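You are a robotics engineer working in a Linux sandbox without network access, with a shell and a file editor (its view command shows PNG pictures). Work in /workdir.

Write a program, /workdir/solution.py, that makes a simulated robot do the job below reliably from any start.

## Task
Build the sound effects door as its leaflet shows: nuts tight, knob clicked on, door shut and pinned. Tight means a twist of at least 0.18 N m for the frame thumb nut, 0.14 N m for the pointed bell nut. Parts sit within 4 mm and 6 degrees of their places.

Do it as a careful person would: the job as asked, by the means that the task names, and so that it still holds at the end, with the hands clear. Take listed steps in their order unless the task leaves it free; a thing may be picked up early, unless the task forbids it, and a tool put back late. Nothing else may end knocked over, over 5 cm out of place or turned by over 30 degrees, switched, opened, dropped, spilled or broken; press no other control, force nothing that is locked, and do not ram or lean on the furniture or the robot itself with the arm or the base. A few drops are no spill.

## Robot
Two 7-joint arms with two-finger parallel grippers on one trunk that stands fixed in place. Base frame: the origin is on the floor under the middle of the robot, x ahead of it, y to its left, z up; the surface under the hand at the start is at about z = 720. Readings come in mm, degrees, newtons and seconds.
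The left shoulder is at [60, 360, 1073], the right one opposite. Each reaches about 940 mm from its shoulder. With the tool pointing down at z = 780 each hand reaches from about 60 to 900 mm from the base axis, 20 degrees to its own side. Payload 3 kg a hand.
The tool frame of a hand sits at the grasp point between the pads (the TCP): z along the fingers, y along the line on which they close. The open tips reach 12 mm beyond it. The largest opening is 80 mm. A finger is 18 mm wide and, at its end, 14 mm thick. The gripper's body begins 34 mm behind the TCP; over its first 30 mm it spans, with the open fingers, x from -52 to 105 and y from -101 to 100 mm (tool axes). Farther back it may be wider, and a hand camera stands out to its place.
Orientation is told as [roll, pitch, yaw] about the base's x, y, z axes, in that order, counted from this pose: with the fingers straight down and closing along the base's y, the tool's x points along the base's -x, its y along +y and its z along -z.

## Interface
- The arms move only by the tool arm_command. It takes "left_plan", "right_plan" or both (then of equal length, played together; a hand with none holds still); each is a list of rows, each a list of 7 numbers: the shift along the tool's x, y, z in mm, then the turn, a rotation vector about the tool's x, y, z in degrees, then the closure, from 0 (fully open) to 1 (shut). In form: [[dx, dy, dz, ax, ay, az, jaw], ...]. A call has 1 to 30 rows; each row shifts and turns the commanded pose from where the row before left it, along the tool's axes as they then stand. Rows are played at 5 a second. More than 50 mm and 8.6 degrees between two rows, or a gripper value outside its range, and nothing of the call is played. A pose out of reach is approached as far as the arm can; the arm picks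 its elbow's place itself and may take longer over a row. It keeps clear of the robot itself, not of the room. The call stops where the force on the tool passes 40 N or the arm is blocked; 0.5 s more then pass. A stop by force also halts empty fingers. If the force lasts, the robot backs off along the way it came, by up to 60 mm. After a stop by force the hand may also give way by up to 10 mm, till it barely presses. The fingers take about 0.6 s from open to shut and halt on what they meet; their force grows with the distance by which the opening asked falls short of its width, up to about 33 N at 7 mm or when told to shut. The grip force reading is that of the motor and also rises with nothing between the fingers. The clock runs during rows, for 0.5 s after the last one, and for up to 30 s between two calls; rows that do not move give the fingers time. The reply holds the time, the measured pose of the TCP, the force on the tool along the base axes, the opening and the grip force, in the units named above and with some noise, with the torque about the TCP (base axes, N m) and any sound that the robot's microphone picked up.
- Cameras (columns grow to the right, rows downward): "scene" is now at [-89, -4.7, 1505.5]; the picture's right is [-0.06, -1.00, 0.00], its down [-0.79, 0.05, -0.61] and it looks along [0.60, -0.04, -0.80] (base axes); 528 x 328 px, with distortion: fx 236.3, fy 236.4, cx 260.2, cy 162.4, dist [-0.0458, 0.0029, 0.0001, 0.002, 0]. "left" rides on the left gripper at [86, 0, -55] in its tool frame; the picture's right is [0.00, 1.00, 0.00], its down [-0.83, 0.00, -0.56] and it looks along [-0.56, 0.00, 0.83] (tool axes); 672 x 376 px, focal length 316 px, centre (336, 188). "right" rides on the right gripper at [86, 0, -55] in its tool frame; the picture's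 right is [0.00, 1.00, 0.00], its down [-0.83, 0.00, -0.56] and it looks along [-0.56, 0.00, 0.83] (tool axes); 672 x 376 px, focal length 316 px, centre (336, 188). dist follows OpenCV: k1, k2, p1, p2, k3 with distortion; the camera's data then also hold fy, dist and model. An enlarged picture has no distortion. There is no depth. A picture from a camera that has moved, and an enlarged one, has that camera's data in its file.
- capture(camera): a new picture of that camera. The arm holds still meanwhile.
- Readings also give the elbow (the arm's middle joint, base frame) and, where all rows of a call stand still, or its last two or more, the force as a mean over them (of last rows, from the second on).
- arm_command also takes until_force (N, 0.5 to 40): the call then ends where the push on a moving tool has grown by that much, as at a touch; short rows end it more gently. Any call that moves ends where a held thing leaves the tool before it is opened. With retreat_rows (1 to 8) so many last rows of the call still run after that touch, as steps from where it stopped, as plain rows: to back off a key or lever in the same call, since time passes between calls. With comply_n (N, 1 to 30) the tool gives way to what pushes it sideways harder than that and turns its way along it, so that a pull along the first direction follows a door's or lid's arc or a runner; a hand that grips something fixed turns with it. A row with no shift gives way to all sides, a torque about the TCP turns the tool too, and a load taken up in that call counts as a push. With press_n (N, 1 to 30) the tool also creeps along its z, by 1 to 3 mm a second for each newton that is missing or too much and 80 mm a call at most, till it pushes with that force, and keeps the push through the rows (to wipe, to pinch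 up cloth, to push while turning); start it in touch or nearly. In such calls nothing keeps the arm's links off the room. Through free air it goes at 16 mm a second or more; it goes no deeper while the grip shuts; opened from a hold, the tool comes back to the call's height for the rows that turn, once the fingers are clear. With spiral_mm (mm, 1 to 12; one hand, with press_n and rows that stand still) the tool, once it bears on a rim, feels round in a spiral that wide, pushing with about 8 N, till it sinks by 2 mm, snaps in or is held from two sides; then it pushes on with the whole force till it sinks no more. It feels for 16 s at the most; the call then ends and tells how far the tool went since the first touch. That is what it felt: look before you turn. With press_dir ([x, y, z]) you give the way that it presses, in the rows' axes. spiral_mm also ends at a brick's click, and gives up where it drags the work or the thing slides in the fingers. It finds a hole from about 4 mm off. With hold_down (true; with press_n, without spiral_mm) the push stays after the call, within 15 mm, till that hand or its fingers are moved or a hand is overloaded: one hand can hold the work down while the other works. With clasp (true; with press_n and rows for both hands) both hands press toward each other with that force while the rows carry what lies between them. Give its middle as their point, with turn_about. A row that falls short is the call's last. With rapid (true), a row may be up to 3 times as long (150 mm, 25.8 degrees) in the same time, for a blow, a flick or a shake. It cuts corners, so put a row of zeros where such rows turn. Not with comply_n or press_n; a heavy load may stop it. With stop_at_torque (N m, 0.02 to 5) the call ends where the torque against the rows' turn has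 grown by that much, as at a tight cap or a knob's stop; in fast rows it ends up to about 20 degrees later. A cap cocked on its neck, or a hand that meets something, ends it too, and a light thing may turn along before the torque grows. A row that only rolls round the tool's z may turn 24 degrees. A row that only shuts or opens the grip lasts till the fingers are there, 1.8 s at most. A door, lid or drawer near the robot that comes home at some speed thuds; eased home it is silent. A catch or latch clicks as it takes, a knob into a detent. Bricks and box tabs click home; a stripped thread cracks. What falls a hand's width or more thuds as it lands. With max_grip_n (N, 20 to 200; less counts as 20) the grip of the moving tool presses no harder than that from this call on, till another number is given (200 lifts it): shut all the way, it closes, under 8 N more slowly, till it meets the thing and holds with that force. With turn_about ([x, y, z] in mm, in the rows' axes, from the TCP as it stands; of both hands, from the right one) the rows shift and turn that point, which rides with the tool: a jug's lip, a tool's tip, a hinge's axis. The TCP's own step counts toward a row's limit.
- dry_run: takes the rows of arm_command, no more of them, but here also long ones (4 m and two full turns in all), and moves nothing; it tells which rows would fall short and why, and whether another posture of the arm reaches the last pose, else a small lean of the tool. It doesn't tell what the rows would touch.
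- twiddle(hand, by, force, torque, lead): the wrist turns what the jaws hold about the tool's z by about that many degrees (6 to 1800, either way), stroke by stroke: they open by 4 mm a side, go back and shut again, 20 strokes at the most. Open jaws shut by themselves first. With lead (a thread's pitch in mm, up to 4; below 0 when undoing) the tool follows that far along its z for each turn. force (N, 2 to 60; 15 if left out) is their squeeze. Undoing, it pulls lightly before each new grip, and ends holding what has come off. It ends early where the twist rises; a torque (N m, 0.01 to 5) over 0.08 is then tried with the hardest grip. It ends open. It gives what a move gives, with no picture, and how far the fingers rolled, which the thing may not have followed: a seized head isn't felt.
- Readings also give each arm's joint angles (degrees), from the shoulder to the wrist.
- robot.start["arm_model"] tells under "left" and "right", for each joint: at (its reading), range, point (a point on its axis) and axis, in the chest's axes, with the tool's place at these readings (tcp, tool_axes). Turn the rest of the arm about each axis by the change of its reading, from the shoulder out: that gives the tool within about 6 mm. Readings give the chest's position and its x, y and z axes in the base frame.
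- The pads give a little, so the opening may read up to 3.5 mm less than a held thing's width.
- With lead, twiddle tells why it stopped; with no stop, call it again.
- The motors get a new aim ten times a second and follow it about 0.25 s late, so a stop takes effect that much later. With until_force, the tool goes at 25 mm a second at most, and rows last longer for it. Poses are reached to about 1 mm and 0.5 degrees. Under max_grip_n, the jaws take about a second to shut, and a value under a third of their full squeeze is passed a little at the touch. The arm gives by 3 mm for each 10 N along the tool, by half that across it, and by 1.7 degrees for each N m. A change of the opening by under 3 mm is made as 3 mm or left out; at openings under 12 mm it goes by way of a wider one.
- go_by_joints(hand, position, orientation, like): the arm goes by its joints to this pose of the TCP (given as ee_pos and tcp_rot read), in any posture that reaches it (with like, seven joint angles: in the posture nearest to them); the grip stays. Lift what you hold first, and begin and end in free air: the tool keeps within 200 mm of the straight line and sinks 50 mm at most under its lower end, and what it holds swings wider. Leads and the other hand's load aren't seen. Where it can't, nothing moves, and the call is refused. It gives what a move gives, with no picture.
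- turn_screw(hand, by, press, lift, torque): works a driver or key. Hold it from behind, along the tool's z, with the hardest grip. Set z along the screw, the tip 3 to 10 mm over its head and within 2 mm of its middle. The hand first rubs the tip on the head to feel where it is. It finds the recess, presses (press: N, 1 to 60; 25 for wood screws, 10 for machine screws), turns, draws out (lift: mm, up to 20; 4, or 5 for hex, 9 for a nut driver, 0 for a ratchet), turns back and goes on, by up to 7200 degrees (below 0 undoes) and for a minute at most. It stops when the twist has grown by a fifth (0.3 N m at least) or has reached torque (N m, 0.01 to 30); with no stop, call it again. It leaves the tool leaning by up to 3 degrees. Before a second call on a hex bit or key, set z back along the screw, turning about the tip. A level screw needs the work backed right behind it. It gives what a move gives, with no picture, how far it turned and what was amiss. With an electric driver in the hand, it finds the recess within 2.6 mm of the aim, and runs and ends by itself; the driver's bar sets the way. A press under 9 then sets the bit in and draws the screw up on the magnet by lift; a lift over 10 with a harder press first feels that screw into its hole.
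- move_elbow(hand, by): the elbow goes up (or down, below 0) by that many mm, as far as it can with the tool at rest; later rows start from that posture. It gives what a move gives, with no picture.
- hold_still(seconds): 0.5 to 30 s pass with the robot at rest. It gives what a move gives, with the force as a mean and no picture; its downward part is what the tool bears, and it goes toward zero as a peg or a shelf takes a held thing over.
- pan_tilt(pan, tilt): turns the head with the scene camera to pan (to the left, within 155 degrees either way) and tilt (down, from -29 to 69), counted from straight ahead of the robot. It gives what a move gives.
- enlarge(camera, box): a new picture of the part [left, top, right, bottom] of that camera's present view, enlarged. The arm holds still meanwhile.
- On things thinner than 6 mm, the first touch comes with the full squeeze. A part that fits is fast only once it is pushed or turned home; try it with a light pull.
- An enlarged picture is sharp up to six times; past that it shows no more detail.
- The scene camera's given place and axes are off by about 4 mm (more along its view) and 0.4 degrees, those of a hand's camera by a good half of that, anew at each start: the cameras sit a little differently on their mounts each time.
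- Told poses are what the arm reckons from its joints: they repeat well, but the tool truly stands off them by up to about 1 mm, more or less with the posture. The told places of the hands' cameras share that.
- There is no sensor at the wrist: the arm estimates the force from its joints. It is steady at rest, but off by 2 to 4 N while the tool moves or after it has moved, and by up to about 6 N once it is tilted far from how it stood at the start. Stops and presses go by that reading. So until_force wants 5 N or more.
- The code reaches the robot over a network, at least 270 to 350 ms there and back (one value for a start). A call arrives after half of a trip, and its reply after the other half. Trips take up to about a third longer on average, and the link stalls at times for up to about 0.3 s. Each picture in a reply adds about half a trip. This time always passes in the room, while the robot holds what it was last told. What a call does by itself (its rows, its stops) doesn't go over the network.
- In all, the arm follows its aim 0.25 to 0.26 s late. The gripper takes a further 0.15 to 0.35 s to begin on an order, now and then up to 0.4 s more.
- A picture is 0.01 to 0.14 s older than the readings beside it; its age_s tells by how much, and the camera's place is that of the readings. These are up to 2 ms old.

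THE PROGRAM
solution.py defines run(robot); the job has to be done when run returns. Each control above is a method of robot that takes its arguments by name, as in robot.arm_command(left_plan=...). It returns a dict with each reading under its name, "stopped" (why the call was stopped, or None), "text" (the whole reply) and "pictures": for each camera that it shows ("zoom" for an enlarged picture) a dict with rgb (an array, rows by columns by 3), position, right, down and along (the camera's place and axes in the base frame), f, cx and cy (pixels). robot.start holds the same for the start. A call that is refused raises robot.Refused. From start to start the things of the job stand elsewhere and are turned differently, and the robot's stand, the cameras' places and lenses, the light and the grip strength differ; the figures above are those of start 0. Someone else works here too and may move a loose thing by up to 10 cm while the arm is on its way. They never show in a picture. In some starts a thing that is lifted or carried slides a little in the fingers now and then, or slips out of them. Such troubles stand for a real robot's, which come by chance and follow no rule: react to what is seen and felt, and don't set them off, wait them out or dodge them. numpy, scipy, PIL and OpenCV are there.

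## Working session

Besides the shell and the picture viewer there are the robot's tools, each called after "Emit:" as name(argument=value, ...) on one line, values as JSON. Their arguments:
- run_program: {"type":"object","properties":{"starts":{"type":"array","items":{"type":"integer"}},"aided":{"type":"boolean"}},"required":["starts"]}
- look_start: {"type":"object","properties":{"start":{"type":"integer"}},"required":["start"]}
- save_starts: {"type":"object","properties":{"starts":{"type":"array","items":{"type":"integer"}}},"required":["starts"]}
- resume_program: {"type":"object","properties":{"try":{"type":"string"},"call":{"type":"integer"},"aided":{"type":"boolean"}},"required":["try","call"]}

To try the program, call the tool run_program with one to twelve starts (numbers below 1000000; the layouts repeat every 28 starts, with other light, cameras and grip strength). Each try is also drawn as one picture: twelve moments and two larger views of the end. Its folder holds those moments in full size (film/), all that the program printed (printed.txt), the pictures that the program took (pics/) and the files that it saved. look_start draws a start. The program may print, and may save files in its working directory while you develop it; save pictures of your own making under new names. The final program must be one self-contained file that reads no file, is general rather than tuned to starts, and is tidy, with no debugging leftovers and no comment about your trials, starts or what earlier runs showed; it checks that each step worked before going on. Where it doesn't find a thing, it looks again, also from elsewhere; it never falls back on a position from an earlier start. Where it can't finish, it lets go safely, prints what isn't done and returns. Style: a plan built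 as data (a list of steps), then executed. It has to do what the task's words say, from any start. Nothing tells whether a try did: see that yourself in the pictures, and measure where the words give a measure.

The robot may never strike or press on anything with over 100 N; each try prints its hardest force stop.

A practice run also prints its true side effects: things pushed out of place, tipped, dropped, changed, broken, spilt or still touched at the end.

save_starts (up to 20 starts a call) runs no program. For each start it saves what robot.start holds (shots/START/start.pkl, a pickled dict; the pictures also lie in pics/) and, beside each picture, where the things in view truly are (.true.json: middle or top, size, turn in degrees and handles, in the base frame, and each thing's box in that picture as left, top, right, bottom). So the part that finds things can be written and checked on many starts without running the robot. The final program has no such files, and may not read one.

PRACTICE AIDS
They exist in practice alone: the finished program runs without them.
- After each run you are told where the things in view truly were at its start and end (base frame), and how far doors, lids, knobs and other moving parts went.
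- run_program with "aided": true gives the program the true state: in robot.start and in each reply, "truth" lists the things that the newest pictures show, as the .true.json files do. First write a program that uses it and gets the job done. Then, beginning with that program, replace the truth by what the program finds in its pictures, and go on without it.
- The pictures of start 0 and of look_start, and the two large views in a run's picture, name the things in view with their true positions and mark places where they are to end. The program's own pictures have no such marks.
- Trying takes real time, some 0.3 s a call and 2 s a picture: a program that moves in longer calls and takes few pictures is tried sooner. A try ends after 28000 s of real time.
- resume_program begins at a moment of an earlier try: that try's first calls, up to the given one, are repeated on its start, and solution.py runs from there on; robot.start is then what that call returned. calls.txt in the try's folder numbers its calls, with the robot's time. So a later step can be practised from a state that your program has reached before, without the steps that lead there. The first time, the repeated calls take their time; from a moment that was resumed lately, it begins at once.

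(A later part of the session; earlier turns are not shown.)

View /workdir/v/a.png

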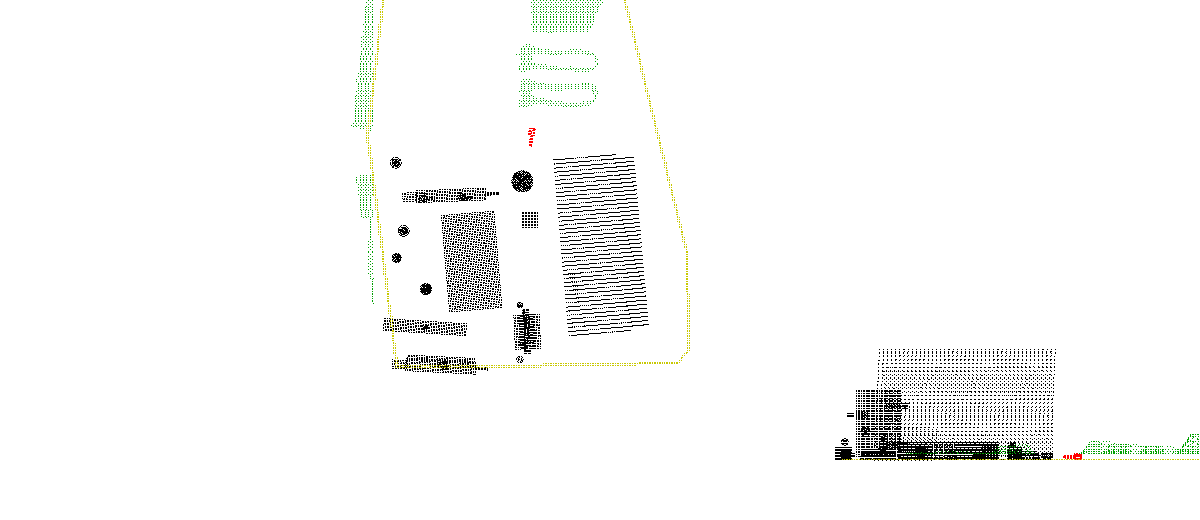

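```bash
cd /workdir; ls src dev; wc -l src/*; cat build.sh
```

```text
dev:
S148.pkl
S176.pkl
S24.pkl
a1.py
c1.py
c2.py
c3.py
c4.py
c5.py
cal.py
carry_stats.py
dims.py
dome_check.py
drops.py
e1.py
e2.py
e3.py
e4.py
e5.py
e6.py
e7.py
e8.py
ed.py
env.py
ev.py
fake.py
far.py
far2.py
far3.py
far4.py
far5.py
fit1.pkl
fit2.pkl
fit3.pkl
fm.py
g1.py
harness.py
lg.py
lib.py
lib0.py
m5.py
m6.py
mem.py
model0.py
ov.py
p1.py
p2.py
p3.py
peek.py
pin.pkl
pin1.py
pin2.py
pinch.py
pop.py
pp.py
r1.py
r2.py
r3.py
replay.py
resume.py
rf.py
rx.py
s1.py
sl.py
sl2.py
sl3.py
tables
tables.py
tp.pkl
tp.py
tp2.py
tp3.py
tp4.py
tw.py
tw_rows.pkl
tw_stats.py
vf.py
vm.py
vn.py
vx.py
why.py

src:
00_head.py
10_geometry.py
20_shapes.py
30_parts.py
40_picture.py
45_fit.py
47_find.py
50_kinematics.py
55_grips.py
60_arm.py
70_cell.py
75_choice.py
77_survey.py
80_skills.py
85_actions.py
90_plan.py
95_run.py
    15 src/00_head.py
    79 src/10_geometry.py
   151 src/20_shapes.py
   204 src/30_parts.py
    78 src/40_picture.py
   128 src/45_fit.py
   245 src/47_find.py
   197 src/50_kinematics.py
   132 src/55_grips.py
   264 src/60_arm.py
   170 src/70_cell.py
   358 src/75_choice.py
   291 src/77_survey.py
   296 src/80_skills.py
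   142 src/85_actions.py
    75 src/90_plan.py
    93 src/95_run.py
  2918 total
#!/bin/bash
cd /workdir; cat src/*.py > solution.py
if [ "$1" == "dev" ]; then shift; cat dev/harness.py "$@" >> solution.py; fi
python3 -m py_compile solution.py; python3 -m pyflakes solution.py 2>/dev/null | grep -v "redefinition\|imported but" | head
```

```bash
cd /workdir; cat src/77_survey.py
```

```text
# ---------------------------------------------------------------- finding the kit

LARGE = ("plinth", "door", "hinge post", "latch post", "lintel")
SMALL = ("first nut", "second nut", "bell nut", "pin", "dome", "knob")
FAINT, LIKELY, CONFIRMED, SURE = 0.3, 0.5, 0.62, 0.8
LEAN = 8
SCENE_ERROR, MOUNT_ERROR = (4, 4, 5, 0.4, 0.4, 0.4), (3, 3, 5, 0.3, 0.3, 0.3)


def sightings(cell, search, thing, rests, middle, radius, lean=0):
    others = [other for other in cell.known() if other not in cell.companions(thing) and not cell.holder(other)]
    return search.find(thing, rests, middle, radius, others, cell.table, lean)


def relocate(cell, thing, pose, rest):
    cell.move(thing, pose)
    thing.rest = rest
    if rest is None:
        thing.rest_as_it_is()
    elif thing.kind == "door" and np.allclose(rest, LAID_OUT["door"]):
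        cell["door rest"].pose = thing.spot()


def hand_view(cell, point, distance, elevation, unlike=()):
    """A picture of a point by an empty hand, or None; unlike some others, if it can be, in its side and its camera."""
    sides = itertools.product(range(0, 360, 30), (elevation, elevation - 15, elevation - 30))
    eyes = [aim(point, side, lowered, distance) for side, lowered in sides]
    solids = [solid for thing in cell.known() for solid in thing.solids()]
    sights = [(point + 35 * unit(eye[:3, 3] - point))[None] for eye in eyes]
    costs = [1 + eye[2, 2] + 3 * hidden(sight, eye[:3, 3], solids)[0] + CHANCE.uniform(0, 0.2)
             + sum(3 * (eye[:3, 2] @ picture.eye[:3, 2]) ** 4 for picture in unlike)
             for eye, sight in zip(eyes, sights)]
    cases = []
    for arm in (arm for arm in cell.arms if not arm.load):
        posture, cost = viewpoint(cell, arm, eyes, costs, arm.other.berth(arm.other.waiting()))
        if posture is not None:
            cases.append((-cost - 0.4 * any(picture.camera == arm.side for picture in unlike), arm, posture))
    if not cases:
        return None
    _, arm, posture = best_first(cases)[0]
    arm.other.park()
    arm.set_opening(80)
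    arm.travel(posture)
    return arm.capture()


def views(cell, near):
    """Pictures in which to search, each with a circle: first round a place, then farther and from elsewhere."""
    overview = cell.overview()
    yield overview, near, 220
    yield hand_view(cell, near, 400, 85), near, 300
    yield overview, near, 800
    for aside in (40, -40):
        yield cell.overview(aside), 700 * heading(cell.pan + aside), 500
    places = ground(near, 620, 280)
    for place in sorted(places[cell.table.margin(places) > 0], key=lambda place: np.linalg.norm(place - near)):
        yield hand_view(cell, place, 420, 70), place, 300


def confirm(cell, thing, pose):
    """The score, pose and rest from a close look or two at a thing that seems to be about there, as it is laid out."""
    middle, rest, pictures, found = apply(pose, thing.centre), LAID_OUT[thing.kind], [], [NOT_FOUND]
    while len(pictures) < 2 and found[0][0] < SURE:
        with supposing(cell):
            relocate(cell, thing, pose, rest)
            pictures.append(hand_view(cell, middle, 190 + thing.size / 2, 65, pictures))
        if pictures[-1] is None:
            break
        search = Search(pictures[-1], cell.table)
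        found = best_first(found + sightings(cell, search, thing, [rest], middle, 25 + thing.size / 5))
    return found[0]


def fallen_rests(thing):
    """The ways in which a part may lie on the table or on the plinth, or stand in its holder."""
    raised = [shift(0, 0, PLINTH_HEIGHT) @ rest for rest in RESTS[thing.kind]]
    return RESTS[thing.kind] + raised + ([LAID_OUT["door"]] if thing.kind == "door" else [])


def weigh(cell, thing, pose, rest, pictures, searches):
    """The score, pose and rest that a guess comes to in several pictures; with no rest it is free in all ways."""
    others = [other for other in cell.known() if not (rest is LAID_OUT["door"] and other.kind == "door rest")]
    solids = [solid for other in others for solid in other.solids()]
    with supposing(cell):
        thing.pose, thing.rest = pose if rest is not None else climb(thing, pose, searches, solids), rest
        chains, (share,) = cell.attempt(pictures, [thing], WIDE if rest is not None else (2.5, 1.2, 0.8))
    pose = chain_pose(chains[thing])
    paint = np.mean([search.paint_scores(thing, pose[None], solids) for search in searches])
    sunken = apply(pose, thing.skin)[:, 2].min() < TABLE_Z - 3
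    if sunken or overlaps(thing, pose, [other for other in others if other.firm], 3):
        return 0.0, pose, rest
    return share * min(1.0, 0.25 + paint) * (1 if rest is not None else 0.92), pose, rest


def examine(cell, thing, pose):
    """The score, pose and rest from two close looks at a thing that seems to be about there, however it lies."""
    pictures, searches, guesses = [], [], []
    for _ in range(2):
        with supposing(cell):
            thing.pose, middle = pose, apply(pose, thing.centre)
            picture = hand_view(cell, middle, 190 + thing.size / 2, 65, [search.picture for search in searches])
        if picture is None:
            break
        searches.append(Search(picture, cell.table))
        found = sightings(cell, searches[-1], thing, fallen_rests(thing), middle, 45 + thing.size / 5, LEAN)
        guesses += [case for case in distinct(found, thing) if case[0] > FAINT][:8]
        if not guesses:
            return NOT_FOUND
        pose = best_first(guesses)[0][1]
        pictures += [picture] + (cell.enlarge(picture, apply(pose, thing.centre), 80) if thing.kind in ROUND else [])
    cases = [weigh(cell, thing, pose, rest, pictures, searches) for _, pose, rest in guesses]
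    if all(score < SURE for score, _, _ in cases):
        cases += [weigh(cell, thing, pose, None, pictures, searches) for _, pose, _ in guesses]
    return max(cases, key=lambda case: case[0] * np.sqrt(detail(thing, case[1], pictures)), default=NOT_FOUND)


def detail(thing, pose, pictures):
    """How many edges a thing would show. More are better proof: an overturned nut shows all of an upright one's."""
    count = 0
    for eye in (picture.eye[:3, 3] for picture in pictures):
        points, _, weights = thing.shape.contour(apply(inv(pose), eye))
        count += weights[~hidden(apply(pose, points), eye, thing.shape.placed(pose))].sum()
    return count


def distinct(sighted, thing):
    """The sightings that are not much like a better one."""
    kept = []
    for case in sighted[:-1]:
        points = apply(case[1], [thing.centre, thing.centre + 30 * Z])
        if not any(rest is case[2] and np.abs(apply(pose, [thing.centre, thing.centre + 30 * Z]) - points).max() < 6
                   for _, pose, rest in kept):
            kept.append(case)
    return kept


def locate(cell, thing, near, fallen):
    """Finds a thing that is not where it was thought to be, beginning near a place.

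    The longer nothing better is found, the weaker a sighting will do.
    """
    rests, lean, least, check = (fallen_rests(thing), LEAN, FAINT, examine) if fallen else (
        [LAID_OUT[thing.kind]], 0, LIKELY, confirm)
    tried, best = [np.full(3, np.inf)], NOT_FOUND
    for count, (picture, middle, radius) in enumerate(views(cell, near * (1, 1, 0) + TABLE_Z * Z)):
        found = sightings(cell, Search(picture, cell.table), thing, rests, middle, radius, lean) if picture else []
        enough, most = max(0.76 - 0.03 * count, LIKELY + 0.05), len(tried) + 2
        for pose in (pose for score, pose, _ in found if score > least):
            place = apply(pose, thing.centre)
            if best[0] < enough and len(tried) < most and np.linalg.norm(tried - place, axis=1).min() > 30:
                tried.append(place)
                best = best_first([best, check(cell, thing, pose)])[0]
        if best[0] >= enough:
            relocate(cell, thing, *best[1:])
            return cell.table.clear_round(thing.points())
    raise Trouble(f"the {thing.name} is not found")


def follow_moves(cell, search):
    """Follows the loose things that the head now sees in another place than before."""
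    for thing in cell.loose():
        if thing.name in LARGE[1:] + SMALL + ("pin block",):
            found = sightings(cell, search, thing, [thing.rest], thing.middle(), 130)
            unmoved = [score for score, pose, _ in found[:-1]
                       if np.linalg.norm(apply(pose, thing.centre) - thing.middle()) < 8]
            if found[0][0] > max(unmoved + [CONFIRMED]) + 0.12:
                relocate(cell, thing, *found[0][1:])


def look_again(cell):
    """Lets the head find the frame and the loose things that have moved, and returns its search."""
    overview, plinth = cell.overview(), cell["plinth"]
    if cell.measure([overview], cell.built(), needed=[plinth]):
        locate(cell, plinth, plinth.middle(), fallen=False)
        overview = cell.overview()
    search = Search(overview, cell.table)
    follow_moves(cell, search)
    return search


def mount_from_fingers(pictures):
    """The share of the open fingers' edges that the best fit finds, and how the camera sits according to it."""
    guesses, cases = itertools.product(range(-6, 7, 2), range(-6, 7, 2), range(-12, 13, 3)), []
    for guess in sorted(guesses, key=lambda guess: np.linalg.norm(np.divide(guess, MOUNT_ERROR[:3]))):
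        mount = Unknown(np.eye(4), MOUNT_ERROR, shift(guess))
        views = [(picture, [LENS, mount], [], []) for picture in pictures]
        cases.append((fit(views, [(open_fingers(), [np.eye(4)])], reaches=(2.5, 1.2, 0.7))[0], mount))
        if cases[-1][0] > 0.96:
            break
    return best_first(cases)[0]


def calibrate(cell, arm):
    """Finds how a hand's camera sits on its mount, from the hand's fingers and two views of the plinth."""
    plinth, pictures = cell["plinth"], []
    arm.other.park()
    arm.set_opening(80)
    for _ in range(2):
        eyes = [aim(plinth.pose[:3, 3], side, 60, 260) for side in range(0, 360, 30)]
        costs = [sum(8 * max(eye[:2, 2] @ earlier.eye[:2, 2], 0) for earlier in pictures) + CHANCE.uniform(0, 0.5)
                 for eye in eyes]
        posture, _ = viewpoint(cell, arm, eyes, costs, arm.other.berth())
        if posture is None:
            raise Trouble(f"the {arm.side} hand cannot see the plinth")
        arm.travel(posture)
        pictures.append(arm.capture())
    fingers = [closer for side in (46, -46) for closer in cell.enlarge(pictures[-1], apply(arm.pose, (0, side, 3)), 30)]
    finger_share, mount = mount_from_fingers(fingers)
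    item = plinth.shape, cell.chain(plinth, {}, arm.side)
    shots = [(picture, [picture.stance, Unknown(np.eye(4), np.divide(STANCE_ERROR, 2)), LENS]) for picture in pictures]
    plinth_share, = fit([(picture, eye + [mount.pose], picture.blockers, []) for picture, eye in shots], [item],
                        reaches=(8, 4, 2))
    if finger_share < SURE or plinth_share < CONFIRMED:
        raise Trouble(f"the {arm.side} camera's view does not agree with its place")
    of_plinth = [(picture, eye + [mount], picture.blockers, [item]) for picture, eye in shots]
    of_fingers = [(picture, [LENS, mount], [], [(open_fingers(), [np.eye(4)])]) for picture in fingers]
    fit(of_plinth + of_fingers, [], reaches=(2, 1.2, 0.7))
    arm.lens, plinth.pose = LENS @ mount.pose, chain_pose(item[1])


def trim_scene_camera(cell, picture, plinth_spread):
    """Finds how the scene camera sits on its mount, and measures the things on the table anew."""
    things, error = cell.loose(), Unknown(np.eye(4), SCENE_ERROR, picture.lens)
    spreads = [plinth_spread if thing is cell["plinth"] else 12 for thing in things]
    chains = [[Unknown(thing.spot(), (spread, spread, 0.3, 0.1, 0.1, spread / 4)), thing.rest]
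              for thing, spread in zip(things, spreads)]
    items = [(thing.shape, chain) for thing, chain in zip(things, chains)]
    fit([(picture, [picture.stance, error], picture.blockers, [])], items, reaches=(8, 4, 2, 1.2))
    for thing, chain in zip(things, chains):
        thing.pose = chain_pose(chain)
    cell.scene_lens = picture.lens = error.pose
    picture.eye = picture.stance @ picture.lens


def survey(cell):
    """Finds everything that the head sees, and returns the parts that a hand should look at."""
    search = Search(cell.overview())
    cell.table, doubtful = Table(search), []
    for thing in cell.known():
        thing.lose()
    for name in LARGE + ("leaflet", "pin block") + SMALL:
        thing, plinth = cell[name], cell["plinth"].pose
        middle = search.middle if plinth is None else plinth[:3, 3]
        score, thing.pose, _ = sightings(cell, search, thing, [thing.rest], middle, 480)[0]
        if name in SMALL or name in LARGE and score < SURE:
            doubtful.append(thing)
        if score < LIKELY - 0.05:
            thing.pose = None
        elif name in LARGE:
            trim_scene_camera(cell, search.picture, 12)
        if name == "lintel" and cell["door"].pose is not None:
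            cell["door rest"].pose = cell["door"].spot()
    return doubtful


def make_sure_of(cell, thing):
    """Looks closely at a thing that the head has seen, and searches for it if it is not there."""
    score, thing.pose, _ = NOT_FOUND if thing.pose is None else confirm(cell, thing, thing.pose)
    if score < CONFIRMED:
        thing.pose = None
        locate(cell, thing, 600 * heading(cell.pan), fallen=False)
    relocate(cell, thing, thing.pose, thing.rest)


def align_scene_camera(cell):
    """Makes the head see the plinth where the hands have measured it."""
    picture, plinth = cell.overview(), cell["plinth"]
    score, seen, _ = sightings(cell, Search(picture, cell.table), plinth, [plinth.rest], plinth.middle(), 40)[0]
    if score < LIKELY:
        raise Trouble("the head does not see the plinth where the hands did")
    amend = shift((plinth.middle() - apply(seen, plinth.centre)) * (1, 1, 0))
    for thing in cell.loose():
        if thing is not plinth:
            thing.pose = amend @ thing.pose
    picture.lens = inv(picture.stance) @ amend @ picture.eye
    trim_scene_camera(cell, picture, 0.5)


def find_kit(cell):
    """Finds all parts, and how the three cameras sit."""
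    doubtful, plinth = survey(cell), cell["plinth"]
    make_sure_of(cell, plinth)
    for arm in sorted(cell.arms, key=lambda arm: np.linalg.norm(arm.pose[:3, 3] - plinth.pose[:3, 3])):
        calibrate(cell, arm)
    align_scene_camera(cell)
    for thing in doubtful:
        if thing is not plinth:
            make_sure_of(cell, thing)
    cell.table.note_clutter(look_again(cell), [solid for thing in cell.known() for solid in thing.solids()])
```

```bash
cd /workdir; cat src/85_actions.py src/90_plan.py src/95_run.py
```

```text
# ---------------------------------------------------------------- the actions of the plan


def bring_within_reach(cell, step):
    """Moves a part to a better spot now, if it can, where it could not be fitted well from where it lies."""
    part = cell[step.part]
    with foreseeing(cell, step):
        cost = np.inf if cell.holder(part) else way_to_fit(cell, step).cost
    part.handy = cost < GOOD_ENOUGH or move_to_better_spot(cell, step, cost)
    if cell.holder(part):
        put_away(cell, cell.holder(part))


def look_over(cell, part):
    """Pictures of a part from wherever a hand sees it well."""
    picture = hand_view(cell, part.middle(), 280, 50)
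    if picture is None:
        raise Trouble(f"no hand can see the {part.name}")
    return [picture] + cell.enlarge(picture, part.middle(), 140)


def seen_on_frame(cell, part, pictures, least=0.5):
    things = [part] + [thing for thing in cell.built() if thing is not part]
    return not cell.measure(pictures, things, needed=[part], least=least)


def is_home(cell, step):
    error = inv(step.seat(cell)) @ cell[step.part].pose
    return np.linalg.norm(apply(error, step.pivot) - step.pivot) < 3.5 and angle_between(error[:3, 2], Z) < 5


def inspect(cell, step, pictures):
    """Checks that a part sits in its place."""
    part = cell[step.part]
    if not seen_on_frame(cell, part, pictures):
        part.lose()
        raise Trouble(f"the {part.name} is not seen in its place")
    if not is_home(cell, step):
        part.fast = False
        if not step.torque:
            part.rest_as_it_is()
        raise Trouble(f"the {part.name} is not home")


def check_again(cell, step):
    """Checks that the later work has left a part in its place."""
    part = cell[step.part]
    part.fitted_by = step
    if not seen_on_frame(cell, part, look_over(cell, part)) or not is_home(cell, step):
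        raise Trouble(f"the {part.name} has not stayed in its place")


def found_in_place(cell, step):
    """Whether a part that was lost close to its place is there after all, or on the way in."""
    part, seat = cell[step.part], step.seat(cell)
    if np.linalg.norm(apply(seat, part.centre) - part.last_seen) > 100 or step.backed and not part.fast:
        return False
    with supposing(cell):
        part.pose = seat
        pictures = look_over(cell, part)
    for height in np.arange(0, step.depth, 5):
        part.pose, part.fitted_by = seat @ shift(0, 0, height), step
        if seen_on_frame(cell, part, pictures, CONFIRMED):
            return True
    part.pose, part.fitted_by = None, None
    return False


def tighten_again(cell, step):
    stand = min(placings(cell, step), key=lambda stand: stand.cost, default=None)
    if not stand:
        raise Trouble(f"no hand reaches the {step.part}")
    fitting = Fitting(cell, step, stand)
    stand.arm.travel(stand.postures[0])
    if not seen_on_frame(cell, fitting.part, fitting.pictures(stand.arm)):
        fitting.part.lose()
        raise Trouble(f"the {step.part} is not seen on its stud")
    fitting.tighten()


def make_room(cell, part):
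    """Moves a neighbour away that keeps the hands from a part, and tells whether that was done."""
    for step in PLAN[len(cell.done):]:
        other = cell[step.part]
        if other is not part and other in cell.loose() and near_to(part.points(), other.points(), 70).any():
            with supposing(cell):
                other.pose = None
                freed = picks(cell, part, part.pose)
            if freed and persist(cell, move_to_better_spot, step):
                return True
    return False


def fit_part(cell, step):
    part = cell[step.part]
    if part.fitted_by:
        if step.torque and not part.fast:
            tighten_again(cell, step)
        return inspect(cell, step, look_over(cell, part))
    way, posts = watched_way(cell, step)
    if not way and move_to_better_spot(cell, step):
        way, posts = watched_way(cell, step)
    if not way:
        if not cell.holder(part) and not make_room(cell, part):
            sweep_clear(cell, part)
        raise Trouble(f"no way was found to fit the {part.name}")
    fitting = Fitting(cell, step, way.stands[-1])
    fetch(cell, part, way)
    fitting.carry_out(posts)
    inspect(cell, step, fitting.pictures(fitting.arm) + fitting.pictures(fitting.arm.other, not step.torque))
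    fitting.arm.other.park()


def door_ajar(cell):
    return -azimuth((inv(cell["hinge post"].pose) @ cell["door"].pose)[:2, 0])


def shut_door(cell, step):
    """Takes an open door by its top and swings it to."""
    door = cell["door"]
    if door_ajar(cell) < NEARLY_SHUT + 2:
        return
    stand = min(swings(cell, door_ajar(cell)), key=lambda stand: stand.cost, default=None)
    if not stand:
        raise Trouble("no hand can shut the door")
    arm = stand.arm
    arm.other.park()
    arm.set_opening(stand.grip.opening)
    arm.travel(stand.postures[0])
    if cell.measure([arm.capture()], cell.built(), needed=[door]):
        raise Trouble("the door is not where it was")
    close_on(arm, door, stand.grip)
    start, ajar = arm.pose, door_ajar(cell)
    try:
        arm.expect_free(arm.play([door_seat(cell, angle) @ inv(door_seat(cell, ajar)) @ start
                                  for angle in np.linspace(ajar, 0.5, int(ajar / 2) + 2)[1:]]))
    finally:
        let_go(arm, stand.grip)
    if cell.measure([arm.capture()], cell.built(), needed=[door]) or door_ajar(cell) > NEARLY_SHUT + 2:
        raise Trouble("the door is not shut")


# ---------------------------------------------------------------- the plan


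@dataclass(eq=False)
class Step:
    """One step of the leaflet. A part that is fitted goes in along its own -z."""
    title: str
    part: str
    host: str                       # what it is fitted to
    seat: object                    # its pose at the end of the step, as a function of the cell
    depth: float = 0                # how far it goes in from the first contact
    marks: tuple = ((0, 0, 0),)     # its points that make that contact
    drive: object = Fitting.lower   # how it is taken home
    action: object = fit_part
    tilt: float = 120               # how far the tool may lean from the part's axis
    lead_in: tuple = (0, 0, 35)     # from where, in its host's axes, it comes to hover over its seat
    backed: float = 0               # how far behind its seat the other hand takes the push
    torque: float = 0               # the twist (N m) from which it is tight
    drop: float = 0                 # how far short of its seat it is to be let go
    slides: float = 2.5             # from how far over its seat it gets home by itself, should it bind in the grip
    pivot: tuple = (0, 0, 0)        # round which point it has play once it is in
    play: tuple = (0.5, 0.5, 1.5, 1, 1, 0.01)

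    def standing_off(self, cell):
        """The shift from where the part hovers to where it is led in from."""
        return shift(cell[self.host].pose[:3, :3] @ self.lead_in)


def on(host, pose):
    return lambda cell: cell[host].pose @ pose


def door_seat(cell, ajar=NEARLY_SHUT):
    return cell["hinge post"].pose @ shift(PINTLE) @ turn(Z, -ajar) @ shift(-KNUCKLE)


def lintel_seat(cell):
    left, right = (apply(cell[post].pose, POST_HEIGHT * Z) for post in ("hinge post", "latch post"))
    return shift((left + right) / 2) @ turn(Z, azimuth(right - left))


def post_step(post, x):
    return Step(f"stand the {post} in its socket", post, "plinth", on("plinth", shift(x, SOCKET_Y, 0)),
                TENON_LENGTH, ((0, 0, -TENON_LENGTH),), slides=TENON_LENGTH - 3, play=(0.3, 0.3, 1.5, 0.7, 0.7, 1))


def nut_step(nut, post):
    return Step(f"tighten a thumb nut on the {post}", nut, post, on(post, shift(0, 0, POST_HEIGHT + LINTEL_HEIGHT)),
                STUD_TOP - POST_HEIGHT - LINTEL_HEIGHT, drive=Fitting.screw, tilt=NUT_LEAN, torque=0.18)


HINGED = {"pivot": KNUCKLE, "play": (0.4, 0.4, 1.5, 0.4, 0.4, 4)}
PLAN = [
    post_step("hinge post", -SOCKET_X),
    post_step("latch post", SOCKET_X),
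    Step("hang the door", "door", "hinge post", lambda cell: door_seat(cell, cell.ajar),
         20.2, (KNUCKLE, KNUCKLE + HINGE_SPACING * Z), Fitting.hang, lead_in=(0, -50, 0), **HINGED),
    Step("click the knob on", "knob", "door", on("door", SPINDLE), 9.3, drive=Fitting.click, tilt=60,
         lead_in=(0, -35, 0), backed=DOOR_BACK),
    Step("shut the door", "door", "hinge post", door_seat, drive=None, action=shut_door, **HINGED),
    Step("pin the door", "pin", "door", on("door", shift(HASP_EYE - PIN_SHANK * Z)), PIN_SHANK, drive=Fitting.bolt,
         tilt=90, lead_in=(0, 0, 20), drop=9, pivot=(0, 0, PIN_SHANK), play=(0.5, 0.5, 1.5, 3, 3, 0.01)),
    Step("lay the lintel on the posts", "lintel", "plinth", lintel_seat, STUD_TOP - POST_HEIGHT,
         ((-SOCKET_X, 0, 0), (SOCKET_X, 0, 0)), tilt=20, slides=12, play=(1, 1, 1.5, 0.5, 0.5, 0.5)),
    nut_step("first nut", "hinge post"),
    nut_step("second nut", "latch post"),
    Step("put the dome on", "dome", "lintel", on("lintel", shift(0, 0, DOME_SEAT)), BELL_STUD_TOP - DOME_SEAT,
         tilt=45, slides=10),
    Step("tighten the bell nut", "bell nut", "lintel", on("lintel", shift(0, 0, DOME_SEAT + DOME_HEIGHT)),
         BELL_STUD_TOP - DOME_SEAT - DOME_HEIGHT, drive=Fitting.screw, tilt=NUT_LEAN, torque=0.14),
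    Step("have the dome centred under its nut", "dome", "lintel", on("lintel", shift(0, 0, DOME_SEAT)), drive=None,
         action=check_again, play=(6, 6, 1.5, 0.7, 0.7, 0.01)),
]


# ---------------------------------------------------------------- carrying out the plan

TRIES = 8


def feel_hands(cell):
    """Notes what has slipped out of a hand."""
    for arm in cell.arms:
        if arm.load:
            arm.play([arm.pose] * 5)
            if arm.opening < 1.5:
                arm.load.lose()
                arm.load = None


def look_round(cell, part):
    """Finds the parts anew that a fallen one has knocked aside."""
    for other in cell.loose():
        if other is not part and not other.firm and near_to(part.points(), other.points(), 25).any():
            if cell.measure(look_over(cell, other), [other], least=CONFIRMED):
                other.lose()
                locate(cell, other, other.last_seen, fallen=True)


def recover(cell, step, afresh):
    """Takes the hands away after trouble, and finds the frame, the step's part and what has moved."""
    feel_hands(cell)
    part = cell[step.part]
    for arm in cell.arms:
        if arm.load and (afresh or arm.load is not part or part.in_doubt or not look_at(cell, arm, part)):
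            put_away(cell, arm)
    if part.in_doubt:
        part.lose()
    look_again(cell)
    for thing in cell.loose():
        thing.handy = False
    if part.pose is None and not found_in_place(cell, step):
        locate(cell, part, part.last_seen, fallen=True)
        part.faint = np.linalg.norm(part.middle() - part.last_seen) < 8
        look_round(cell, part)


def persist(cell, action, step):
    for attempt in range(TRIES):
        try:
            if attempt or cell[step.part].pose is None:
                recover(cell, step, afresh=attempt % 3 == 0)
            return action(cell, step)
        except Trouble as trouble:
            print(f"Trouble with the step '{step.title}': {trouble}.")
    raise Trouble(f"the step '{step.title}' is given up")


def prepare(cell):
    for _ in range(3):
        try:
            find_kit(cell)
            return choose_ajar(cell)
        except Trouble as trouble:
            print(f"Trouble with finding the kit: {trouble}.")
    raise Trouble("the kit is not found")


def stand_down(cell):
    """Sets down what is still held and takes the hands away."""
    for _ in range(TRIES):
        try:
            feel_hands(cell)
            for arm in cell.arms:
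                if arm.load:
                    put_away(cell, arm)
            return cell.park()
        except Trouble as trouble:
            print(f"Trouble with clearing the hands: {trouble}.")


def run(robot):
    cell = Cell(robot)
    try:
        prepare(cell)
        for step in PLAN:
            for coming in 2 * PLAN[len(cell.done):]:
                if coming.drive and not cell[coming.part].handy:
                    persist(cell, bring_within_reach, coming)
            persist(cell, step.action, step)
            cell.done.append(step)
    except Trouble as trouble:
        print(f"Stopping: {trouble}.")
    stand_down(cell)
    left = [step.title for step in PLAN[len(cell.done):]]
    print(f"Not done: {'; '.join(left)}." if left else "The door is built, shut and pinned.")
```

```bash
cd /workdir; cat src/75_choice.py
```

```text
# ---------------------------------------------------------------- choosing hands, grips and viewpoints

STAND_OFF, LIFT, HOVER = 75.0, 55.0, 9.0
HAND_OVER_COST, FAIR_VIEW, GOOD_ENOUGH = 1.0, 2.4, 3.0


@dataclass(eq=False)
class Stand:
    """An arm with a grip at a part, whose axes are counted anew by a symmetry."""
    arm: Arm
    grip: Grip
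    symmetry: np.ndarray = None
    postures: np.ndarray = None
    cost: float = 0.0
    backing: np.ndarray = None      # the other arm's postures if it has to take the push


@dataclass
class Way:
    """The stands in which a part is held in turn, and the meetings at which it changes hands."""
    stands: list
    meetings: list
    cost: float


def stands(cell, part, grips, path, backings=None):
    """For each arm and grip the best stand on a path of tool poses, a function of the tool's pose in the part."""
    helpers = {arm: backings(arm.other) if backings else [(None, 0)] for arm in cell.arms}
    found = []
    for offset in (0, 10, 20) if part.kind in ROUND else (0,):
        cases = list(itertools.product(grips, part.symmetries @ turn(Z, offset)))
        paths = np.array([path(symmetry @ grip.tool) for grip, symmetry in cases])
        for arm, backing, extra in [(arm, *helper) for arm in cell.arms for helper in helpers[arm]]:
            helper = arm.other.berth(backing) if backings else arm.other.solids(arm.other.parked, loaded=False)
            postures, costs = arm.rate(cell.room(helper, without=[part]), paths, [grip.opening for grip, _ in cases])
            found += [Stand(arm, *cases[i], postures[i], costs[i] + cases[i][0].cost / 2 + extra, backing)
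                      for i in np.flatnonzero(np.isfinite(costs))]
        if cheapest(found) < 1:
            break
    return list({(stand.arm, stand.grip): stand for stand in sorted(found, key=lambda stand: -stand.cost)}.values())


def cheapest(found):
    return min((stand.cost for stand in found), default=np.inf)


def picks(cell, part, pose, grips=None):
    return stands(cell, part, grips or grips_for(part.kind),
                  lambda tool: [pose @ tool @ shift(0, 0, -STAND_OFF), pose @ tool, shift(0, 0, LIFT) @ pose @ tool])


def placings(cell, step):
    part, seat = cell[step.part], step.seat(cell)
    lead_in, home = step.standing_off(cell) @ seat @ shift(0, 0, step.depth + HOVER), seat @ shift(0, 0, step.drop)
    grips = [grip for grip in grips_for(part.kind)
             if grip.fits and grip.tilt < step.tilt + 1 and abs(grip.tool[2, 1]) < 0.5]
    backings = functools.partial(fingertip_backings, cell, seat @ shift(0, 0, -step.backed)) if step.backed else None
    return stands(cell, part, grips, lambda tool: [lead_in @ tool, home @ tool, home @ tool @ shift(0, 0, -STAND_OFF)],
                  backings)


def fingertip_backings(cell, point, arm):
    """A few pairs of postures, standing off and close, in which shut fingertips take a push along a pose's -z."""
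    tips, push = shut_fingers(), -point[:3, 2]
    paths, costs = [], []
    for aside, down, roll in itertools.product(range(-60, 61, 12), range(0, 61, 12), range(0, 360, 20)):
        along = -apply(turn(Z, aside), push) * np.cos(np.radians(down)) - Z * np.sin(np.radians(down))
        turned = align(Z, along) @ turn(Z, roll)
        depths = apply(turned, tips) @ push
        nearest = apply(turned, tips[depths < depths.min() + 0.5].mean(axis=0))
        if angle_between(along, -push) < 62 and abs(turned[2, 1]) < 0.6:
            paths.append([shift(point[:3, 3] + away * push - nearest) @ turned for away in (40, 10)])
            costs.append(angle_between(along, -push) / 150)
    postures, rated = arm.rate(cell.room(), np.array(paths), 0)
    return [(postures[i], rated[i] + costs[i]) for i in np.argsort(rated + costs)[:7:3] if np.isfinite(rated[i])]


def swings(cell, ajar):
    """The stands in which a hand can take the door by its top and swing it shut from this angle."""
    door, arc = cell["door"], [door_seat(cell, angle) for angle in np.linspace(ajar, NEARLY_SHUT, int(ajar / 5) + 2)]
    if cell.room(without=cell.built()).clearance(carry(np.array(arc), door.shape.solids), 5).min() < 5:
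        return []
    with supposing(cell):
        cell["knob"].pose = None
        return stands(cell, door, SWING_HOLDS, lambda tool: [arc[0] @ tool @ shift(0, 0, -STAND_OFF)]
                      + [pose @ tool for pose in arc] + [arc[-1] @ tool @ shift(0, 0, -STAND_OFF)])


def meeting(cell, part, giver, taker):
    """Postures in which one stand can hand a part to another, or None."""
    spin = partners(part.kind, giver.grip)[taker.grip]
    tools = {giver.arm: giver.grip.tool, taker.arm: spin @ taker.grip.tool}
    middle = np.mean([tool[:3, 3] for tool in tools.values()], axis=0)
    turns = Rotation.random(1500, random_state=0).as_matrix()
    inward = {arm: unit([0.4, -np.sign(arm.shoulder[1]), -0.8]) for arm in tools}
    awkward = sum(angle_between(turns @ tool[:3, 2], inward[arm]) ** 2 for arm, tool in tools.items())
    turned = np.array([frame(rotation) @ shift(-middle) for rotation in turns[np.argsort(awkward)[:40]]])
    room = cell.room(without=[part])
    places = np.array([(x, y, z) for z in (890, 970, 1070) for x in (430, 520) for y in (0, 130, -130)])
    for place in places[np.argsort(cell.table.margin(places) < 70, kind="stable")]:
        poses = shift(place) @ turned
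        poses = poses[room.clearance(carry(poses, part.shape.solids), 40) >= 40]
        if not len(poses):
            continue
        rated = [arm.rate(room, np.stack([poses @ tool @ shift(0, 0, -STAND_OFF), poses @ tool], axis=1), 60)
                 for arm, tool in tools.items()]
        costs = rated[0][1] + rated[1][1]
        for i in np.argsort(costs)[:4]:
            if costs[i] < 1.5 and arms_apart(giver.arm, rated[0][0][i], rated[1][0][i]):
                return rated[0][0][i], rated[1][0][i], spin
    return None


def arms_apart(arm, postures, others):
    """Whether each arm's links keep well clear of the whole other arm."""
    for one, own, theirs in ((arm, postures, others), (arm.other, others, postures)):
        room = Room(skin(every(one.solids(own, loaded=False)), 25.0))
        if room.clearance(one.other.link_solids(theirs), 40).min() < 40:
            return False
    return True


def best_way(cell, part, starts, ends):
    """The cheapest way from one of the starts to one of the ends, with up to two changes of hands."""
    ways = [Way([start, end], [], start.cost + end.cost) for start in starts for end in ends
            if start.arm is end.arm and start.grip is end.grip]
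    best = min(ways, key=lambda way: way.cost, default=Way([], [], np.inf))
    chains = []
    for start, end in itertools.product(starts, ends):
        cost = start.cost + end.cost + HAND_OVER_COST
        if cost < best.cost and start.arm is not end.arm and end.grip in partners(part.kind, start.grip):
            chains.append(Way([start, end], [], cost))
        if cost + HAND_OVER_COST < best.cost and start.arm is end.arm:
            between = [grip for grip in partners(part.kind, start.grip) if grip in partners(part.kind, end.grip)]
            chains += [Way([start, Stand(start.arm.other, grip), end], [], cost + HAND_OVER_COST + grip.cost)
                       for grip in between if end.grip in partners(part.kind, grip)]
    for way in sorted(chains, key=lambda way: way.cost)[:5]:
        way.meetings = [meeting(cell, part, *pair) for pair in zip(way.stands, way.stands[1:])]
        if all(way.meetings):
            return way
    return best


def first_stands(cell, part):
    arm = cell.holder(part)
    return [Stand(arm, arm.grip)] if arm else picks(cell, part, part.pose)


def way_to_fit(cell, step):
    part = cell[step.part]
    return best_way(cell, part, first_stands(cell, part), placings(cell, step))


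@contextlib.contextmanager
def supposing(cell):
    """Whatever is supposed of the things meanwhile is forgotten afterwards."""
    kept = [(thing, thing.pose, thing.rest, thing.fitted_by) for thing in cell.things.values()]
    try:
        yield
    finally:
        for thing, *state in kept:
            thing.pose, thing.rest, thing.fitted_by = state


@contextlib.contextmanager
def foreseeing(cell, step):
    """The table as it will be when this step's turn has come."""
    with supposing(cell):
        for earlier in PLAN[len(cell.done):PLAN.index(step)]:
            cell.move(cell[earlier.part], earlier.seat(cell))
            cell[earlier.part].fitted_by = earlier
        yield


def choose_ajar(cell):
    """Sets how far the door is to stand open while two hands squeeze the knob on."""
    costs = {}
    for cell.ajar in (NEARLY_SHUT, 30, 55, 80, 105):
        costs[cell.ajar] = 0
        for step in [step for step in PLAN if step.part in ("door", "knob")][:2 if cell.ajar == NEARLY_SHUT else 3]:
            with foreseeing(cell, step):
                found = placings(cell, step) if step.drive else swings(cell, cell.ajar)
            costs[cell.ajar] += cheapest(found)
        if costs[cell.ajar] < GOOD_ENOUGH:
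            break
    cell.ajar = min(costs, key=costs.get)


def free_spots(cell, part, rest):
    """Spots of the bare table on which a part could rest so, the roomiest and handiest first."""
    yaws = [0] if part.kind in ROUND and abs(rest[2, 2]) > 0.9 else range(0, 360, 30)
    spots = np.array([on_table(x, y, yaw) for x in range(340, 810, 25) for y in range(-550, 551, 25) for yaw in yaws])
    points = apply_each(spots @ rest, part.skin[::max(1, len(part.skin) // 40)])
    others = np.vstack([thing.points()[::3] for thing in cell.known() if thing is not part] + [cell.table.clutter])
    room = cKDTree(others[:, :2]).query(points[..., :2], distance_upper_bound=70)[0].min(axis=1)
    to_plinth = np.linalg.norm(spots[:, :2, 3] - cell["plinth"].pose[:2, 3], axis=1)
    costs = (np.maximum(70 - room, 0) / 30 + np.maximum(230 - to_plinth, 0) / 60
             + np.hypot(spots[:, 0, 3] - 480, spots[:, 1, 3] / 2) / 150)
    margins = cell.table.margin(points).min(axis=1)
    costs += np.maximum(110 - margins, 0) / 50 + np.random.default_rng(0).uniform(0, 0.6, len(costs))
    usable = np.flatnonzero((room > (22 if part.kind in ROUND else 14)) & (margins > 40))
    return spots[usable[np.argsort(costs[usable])]]


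def better_spots(cell, part):
    """Spots and rests for a part: lying as usual, or else as it has fallen."""
    usual = RESTS[part.kind][0]
    yield from ((spot, usual) for spot in free_spots(cell, part, usual)[:24])
    for rest in RESTS[part.kind][1:]:
        if abs(rest[2, 2] - part.rest[2, 2]) < 0.2:
            yield from ((spot, rest) for spot in free_spots(cell, part, rest)[:8])


def way_to_better_spot(cell, step, cost_as_it_lies=np.inf):
    """A way to a spot from which the part can be fitted better when its turn has come, that spot and the rest on it."""
    part = cell[step.part]
    starts = first_stands(cell, part)
    with foreseeing(cell, step):
        ends = placings(cell, step)
    best, least = None, 2 * cost_as_it_lies
    for spot, rest in better_spots(cell, part):
        if least <= cheapest(starts) + 2 * cheapest(ends) + 1.5:
            break
        with foreseeing(cell, step):
            later = best_way(cell, part, picks(cell, part, spot @ rest), ends).cost
        if 2 * later < least:
            way = best_way(cell, part, starts, picks(cell, part, spot @ rest))
            if way.cost + 2 * later < least:
                best, least = (way, spot, rest), way.cost + 2 * later
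    return best


def sweep_paths(cell, part, room, outward, length):
    """Paths of shut fingertips that come down behind a part and push it over free ground, with their costs."""
    points, middle = part.points(), part.middle()
    low, high = points[:, 2].min(), points[:, 2].max() + 4
    leans = itertools.product((5, 20, 30, 40, 50), range(-72, 73, 18), (0, 90, 180, 270))
    turns = [turn(Z, outward + aside) @ turn(Y, -tilt) @ TOOL_DOWN @ turn(Z, roll) for tilt, aside, roll in leans]
    tools = np.array([shift(*middle[:2], low + 4 - apply(turned, shut_fingers())[:, 2].min()) @ turned
                      for turned in turns])
    tools = tools[TABLE_Z + height_over_table(carry(tools, PALM_SOLIDS)) > min(high, low + 12)]
    hand = skin(single(hand_solids(np.eye(4)[None], 0)), 4.0)
    for push in (heading(side) for side in CHANCE.uniform(0, 30) + np.arange(0, 360, 30)):
        slides = np.array([shift(gone * push + 3 * Z) @ part.pose for gone in np.linspace(0, length, 8)[1:]])
        goal, moves = middle + length * push, (LIFT * Z, 0 * Z, length * push, (length - 8) * push + LIFT * Z)
        if room.clearance(carry(slides, part.shape.solids), 3, False).min() < 2 or cell.table.margin(goal) < 60:
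            continue
        cost = np.hypot(goal[0] - 480, goal[1] / 2) / 40 - min(room.tree.query(goal)[0], 120) / 30
        for tool, touching in zip(tools, apply_each(tools, hand)):
            touching, across = touching[touching[:, 2] < high], np.cross(Z, push)
            ahead = points[np.abs((points - middle) @ across) < np.abs((touching - middle) @ across).max() + 5]
            behind = shift(((ahead @ push).min() - (touching @ push).max() - 6) * push) @ tool
            yield [shift(move) @ behind for move in moves], cost + np.linalg.norm(behind[:2, 3] - middle[:2]) / 50


def best_sweep(cell, part):
    """The arm that can best push a part to where it may be gripped, and its postures; or None."""
    for length in (80, 45):
        cases = []
        for arm in cell.arms:
            room = cell.room(arm.other.berth(arm.other.parked), without=[part])
            found = list(sweep_paths(cell, part, room, azimuth(part.middle() - arm.shoulder), length))
            if found:
                postures, rated = arm.rate(room, np.array([path for path, _ in found]), 0)
                rated += [cost for _, cost in found]
                cases += [(-rated[i], arm, postures[i]) for i in np.flatnonzero(np.isfinite(rated))]
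        if cases:
            return best_first(cases)[0][1:]
    return None


def aim(target, side, elevation, distance):
    """The pose of a camera that looks at a target from a side."""
    along = -heading(side) * np.cos(np.radians(elevation)) - Z * np.sin(np.radians(elevation))
    right = heading(side + 90)
    return frame(np.array([right, np.cross(along, right), along]).T, target - distance * along)


def viewpoint(cell, arm, eyes, costs, keep_off):
    """The best posture that the arm can get to for one of the camera poses, turned any way about its view; its cost."""
    order = np.argsort(costs)
    order = order[np.isfinite(np.take(costs, order))]
    room, rolls = cell.room(keep_off), [turn(Z, roll) @ inv(LENS) for roll in range(0, 360, 45)]
    best, least, blocked = None, np.inf, 0
    for first in range(0, len(order), 12):
        if costs[order[first]] + 0.4 > least or blocked > 6:
            break
        batch = np.repeat(order[first:first + 12], len(rolls))
        tools = np.array([eyes[i] @ rolls[k % len(rolls)] for k, i in enumerate(batch)])
        roomy = np.flatnonzero(room.clearance(hand_solids(tools, 80), 35) >= 35)
        if len(roomy):
            postures, rated = arm.rate(room, tools[roomy, None], 80)
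            rated += np.take(costs, batch[roomy]) + np.abs(postures[:, 0] - arm.joints).max(axis=1) / 400
            for i in np.argsort(rated)[:3]:
                if rated[i] < least:
                    if arm.route(arm.parked, postures[i, 0], room, [0.8]) is None:
                        blocked += 1
                    else:
                        best, least = postures[i, 0], rated[i]
    return best, least


def watch_posts(cell, step, stand):
    """Postures from which the other hand sees a hovering part, so that two sides are seen in all, and their cost."""
    worker, part, groups = stand.arm, cell[step.part], []
    with supposing(cell):
        hovering = part.pose = step.seat(cell) @ shift(0, 0, step.depth + HOVER) @ stand.symmetry
        for mark in apply(hovering, step.marks):
            for points in (part.points(), np.vstack([thing.points() for thing in cell.built()])):
                distances = np.linalg.norm(points - mark, axis=1)
                groups.append(CHANCE.choice(points[distances < distances.min() + 25], 80))
        solids = [solid for thing in cell.known() for solid in thing.solids()]
    tool, points = hovering @ stand.grip.tool, np.vstack(groups)
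    solids += single(hand_solids(tool[None], stand.grip.width) + worker.link_solids(stand.postures[1]))
    carried = carry(worker.tool(stand.postures[:2]) @ inv(stand.grip.tool), part.shape.solids)
    keep_off = worker.berth(stand.postures) + carried
    middle = points.mean(axis=0)

    def shown(eye):
        local = apply(inv(eye), points)
        in_view = np.all(np.abs(local[:, :2]) < HAND_VIEW * local[:, 2:], axis=1)
        seen = in_view & ~hidden(points, eye[:3, 3], solids, -0.8)
        return seen.reshape(len(groups), -1).mean(axis=1).min()

    eyes = [aim(middle, side, elevation, distance) for side in CHANCE.uniform(0, 20) + np.arange(0, 360, 20)
            for elevation in (12, 25, 40, 55) for distance in (230, 320)]
    costs = np.array([4 * max(0.45 - share, 0) if share > 0.08 else np.inf for share in map(shown, eyes)])
    costs += [np.linalg.norm(eye[:3, 3] - middle) / 300 for eye in eyes]
    sights, postures, total = [tool @ LENS] if shown(tool @ LENS) > 0.15 else [], [], []
    while len(sights) < 2:
        alike = [sum(2 * (unit(middle - sight[:3, 3]) @ eye[:3, 2]) ** 4 for sight in sights) for eye in eyes]
        posture, cost = viewpoint(cell, worker.other, eyes, costs + alike, keep_off)
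        if posture is None:
            return [], np.inf
        postures.append(posture)
        total.append(cost)
        sights.append(worker.other.tool(posture) @ LENS)
    return postures, max(total)


def watched_way(cell, step):
    """The best way to fit a part for which the other hand can watch, and that hand's postures."""
    part = cell[step.part]
    starts, ends, best, least = first_stands(cell, part), placings(cell, step), (None, None), np.inf
    for _ in range(5):
        way = best_way(cell, part, starts, ends)
        if way.cost + FAIR_VIEW >= least:
            break
        end = way.stands[-1]
        posts, cost = watch_posts(cell, step, end)
        if way.cost + cost < least:
            best, least = (way, posts), way.cost + cost
        ends.remove(end)
        for other in ends:
            other.cost += np.clip(cost - FAIR_VIEW, 0, 2) / 2 * (other.arm is end.arm)
    return best
```

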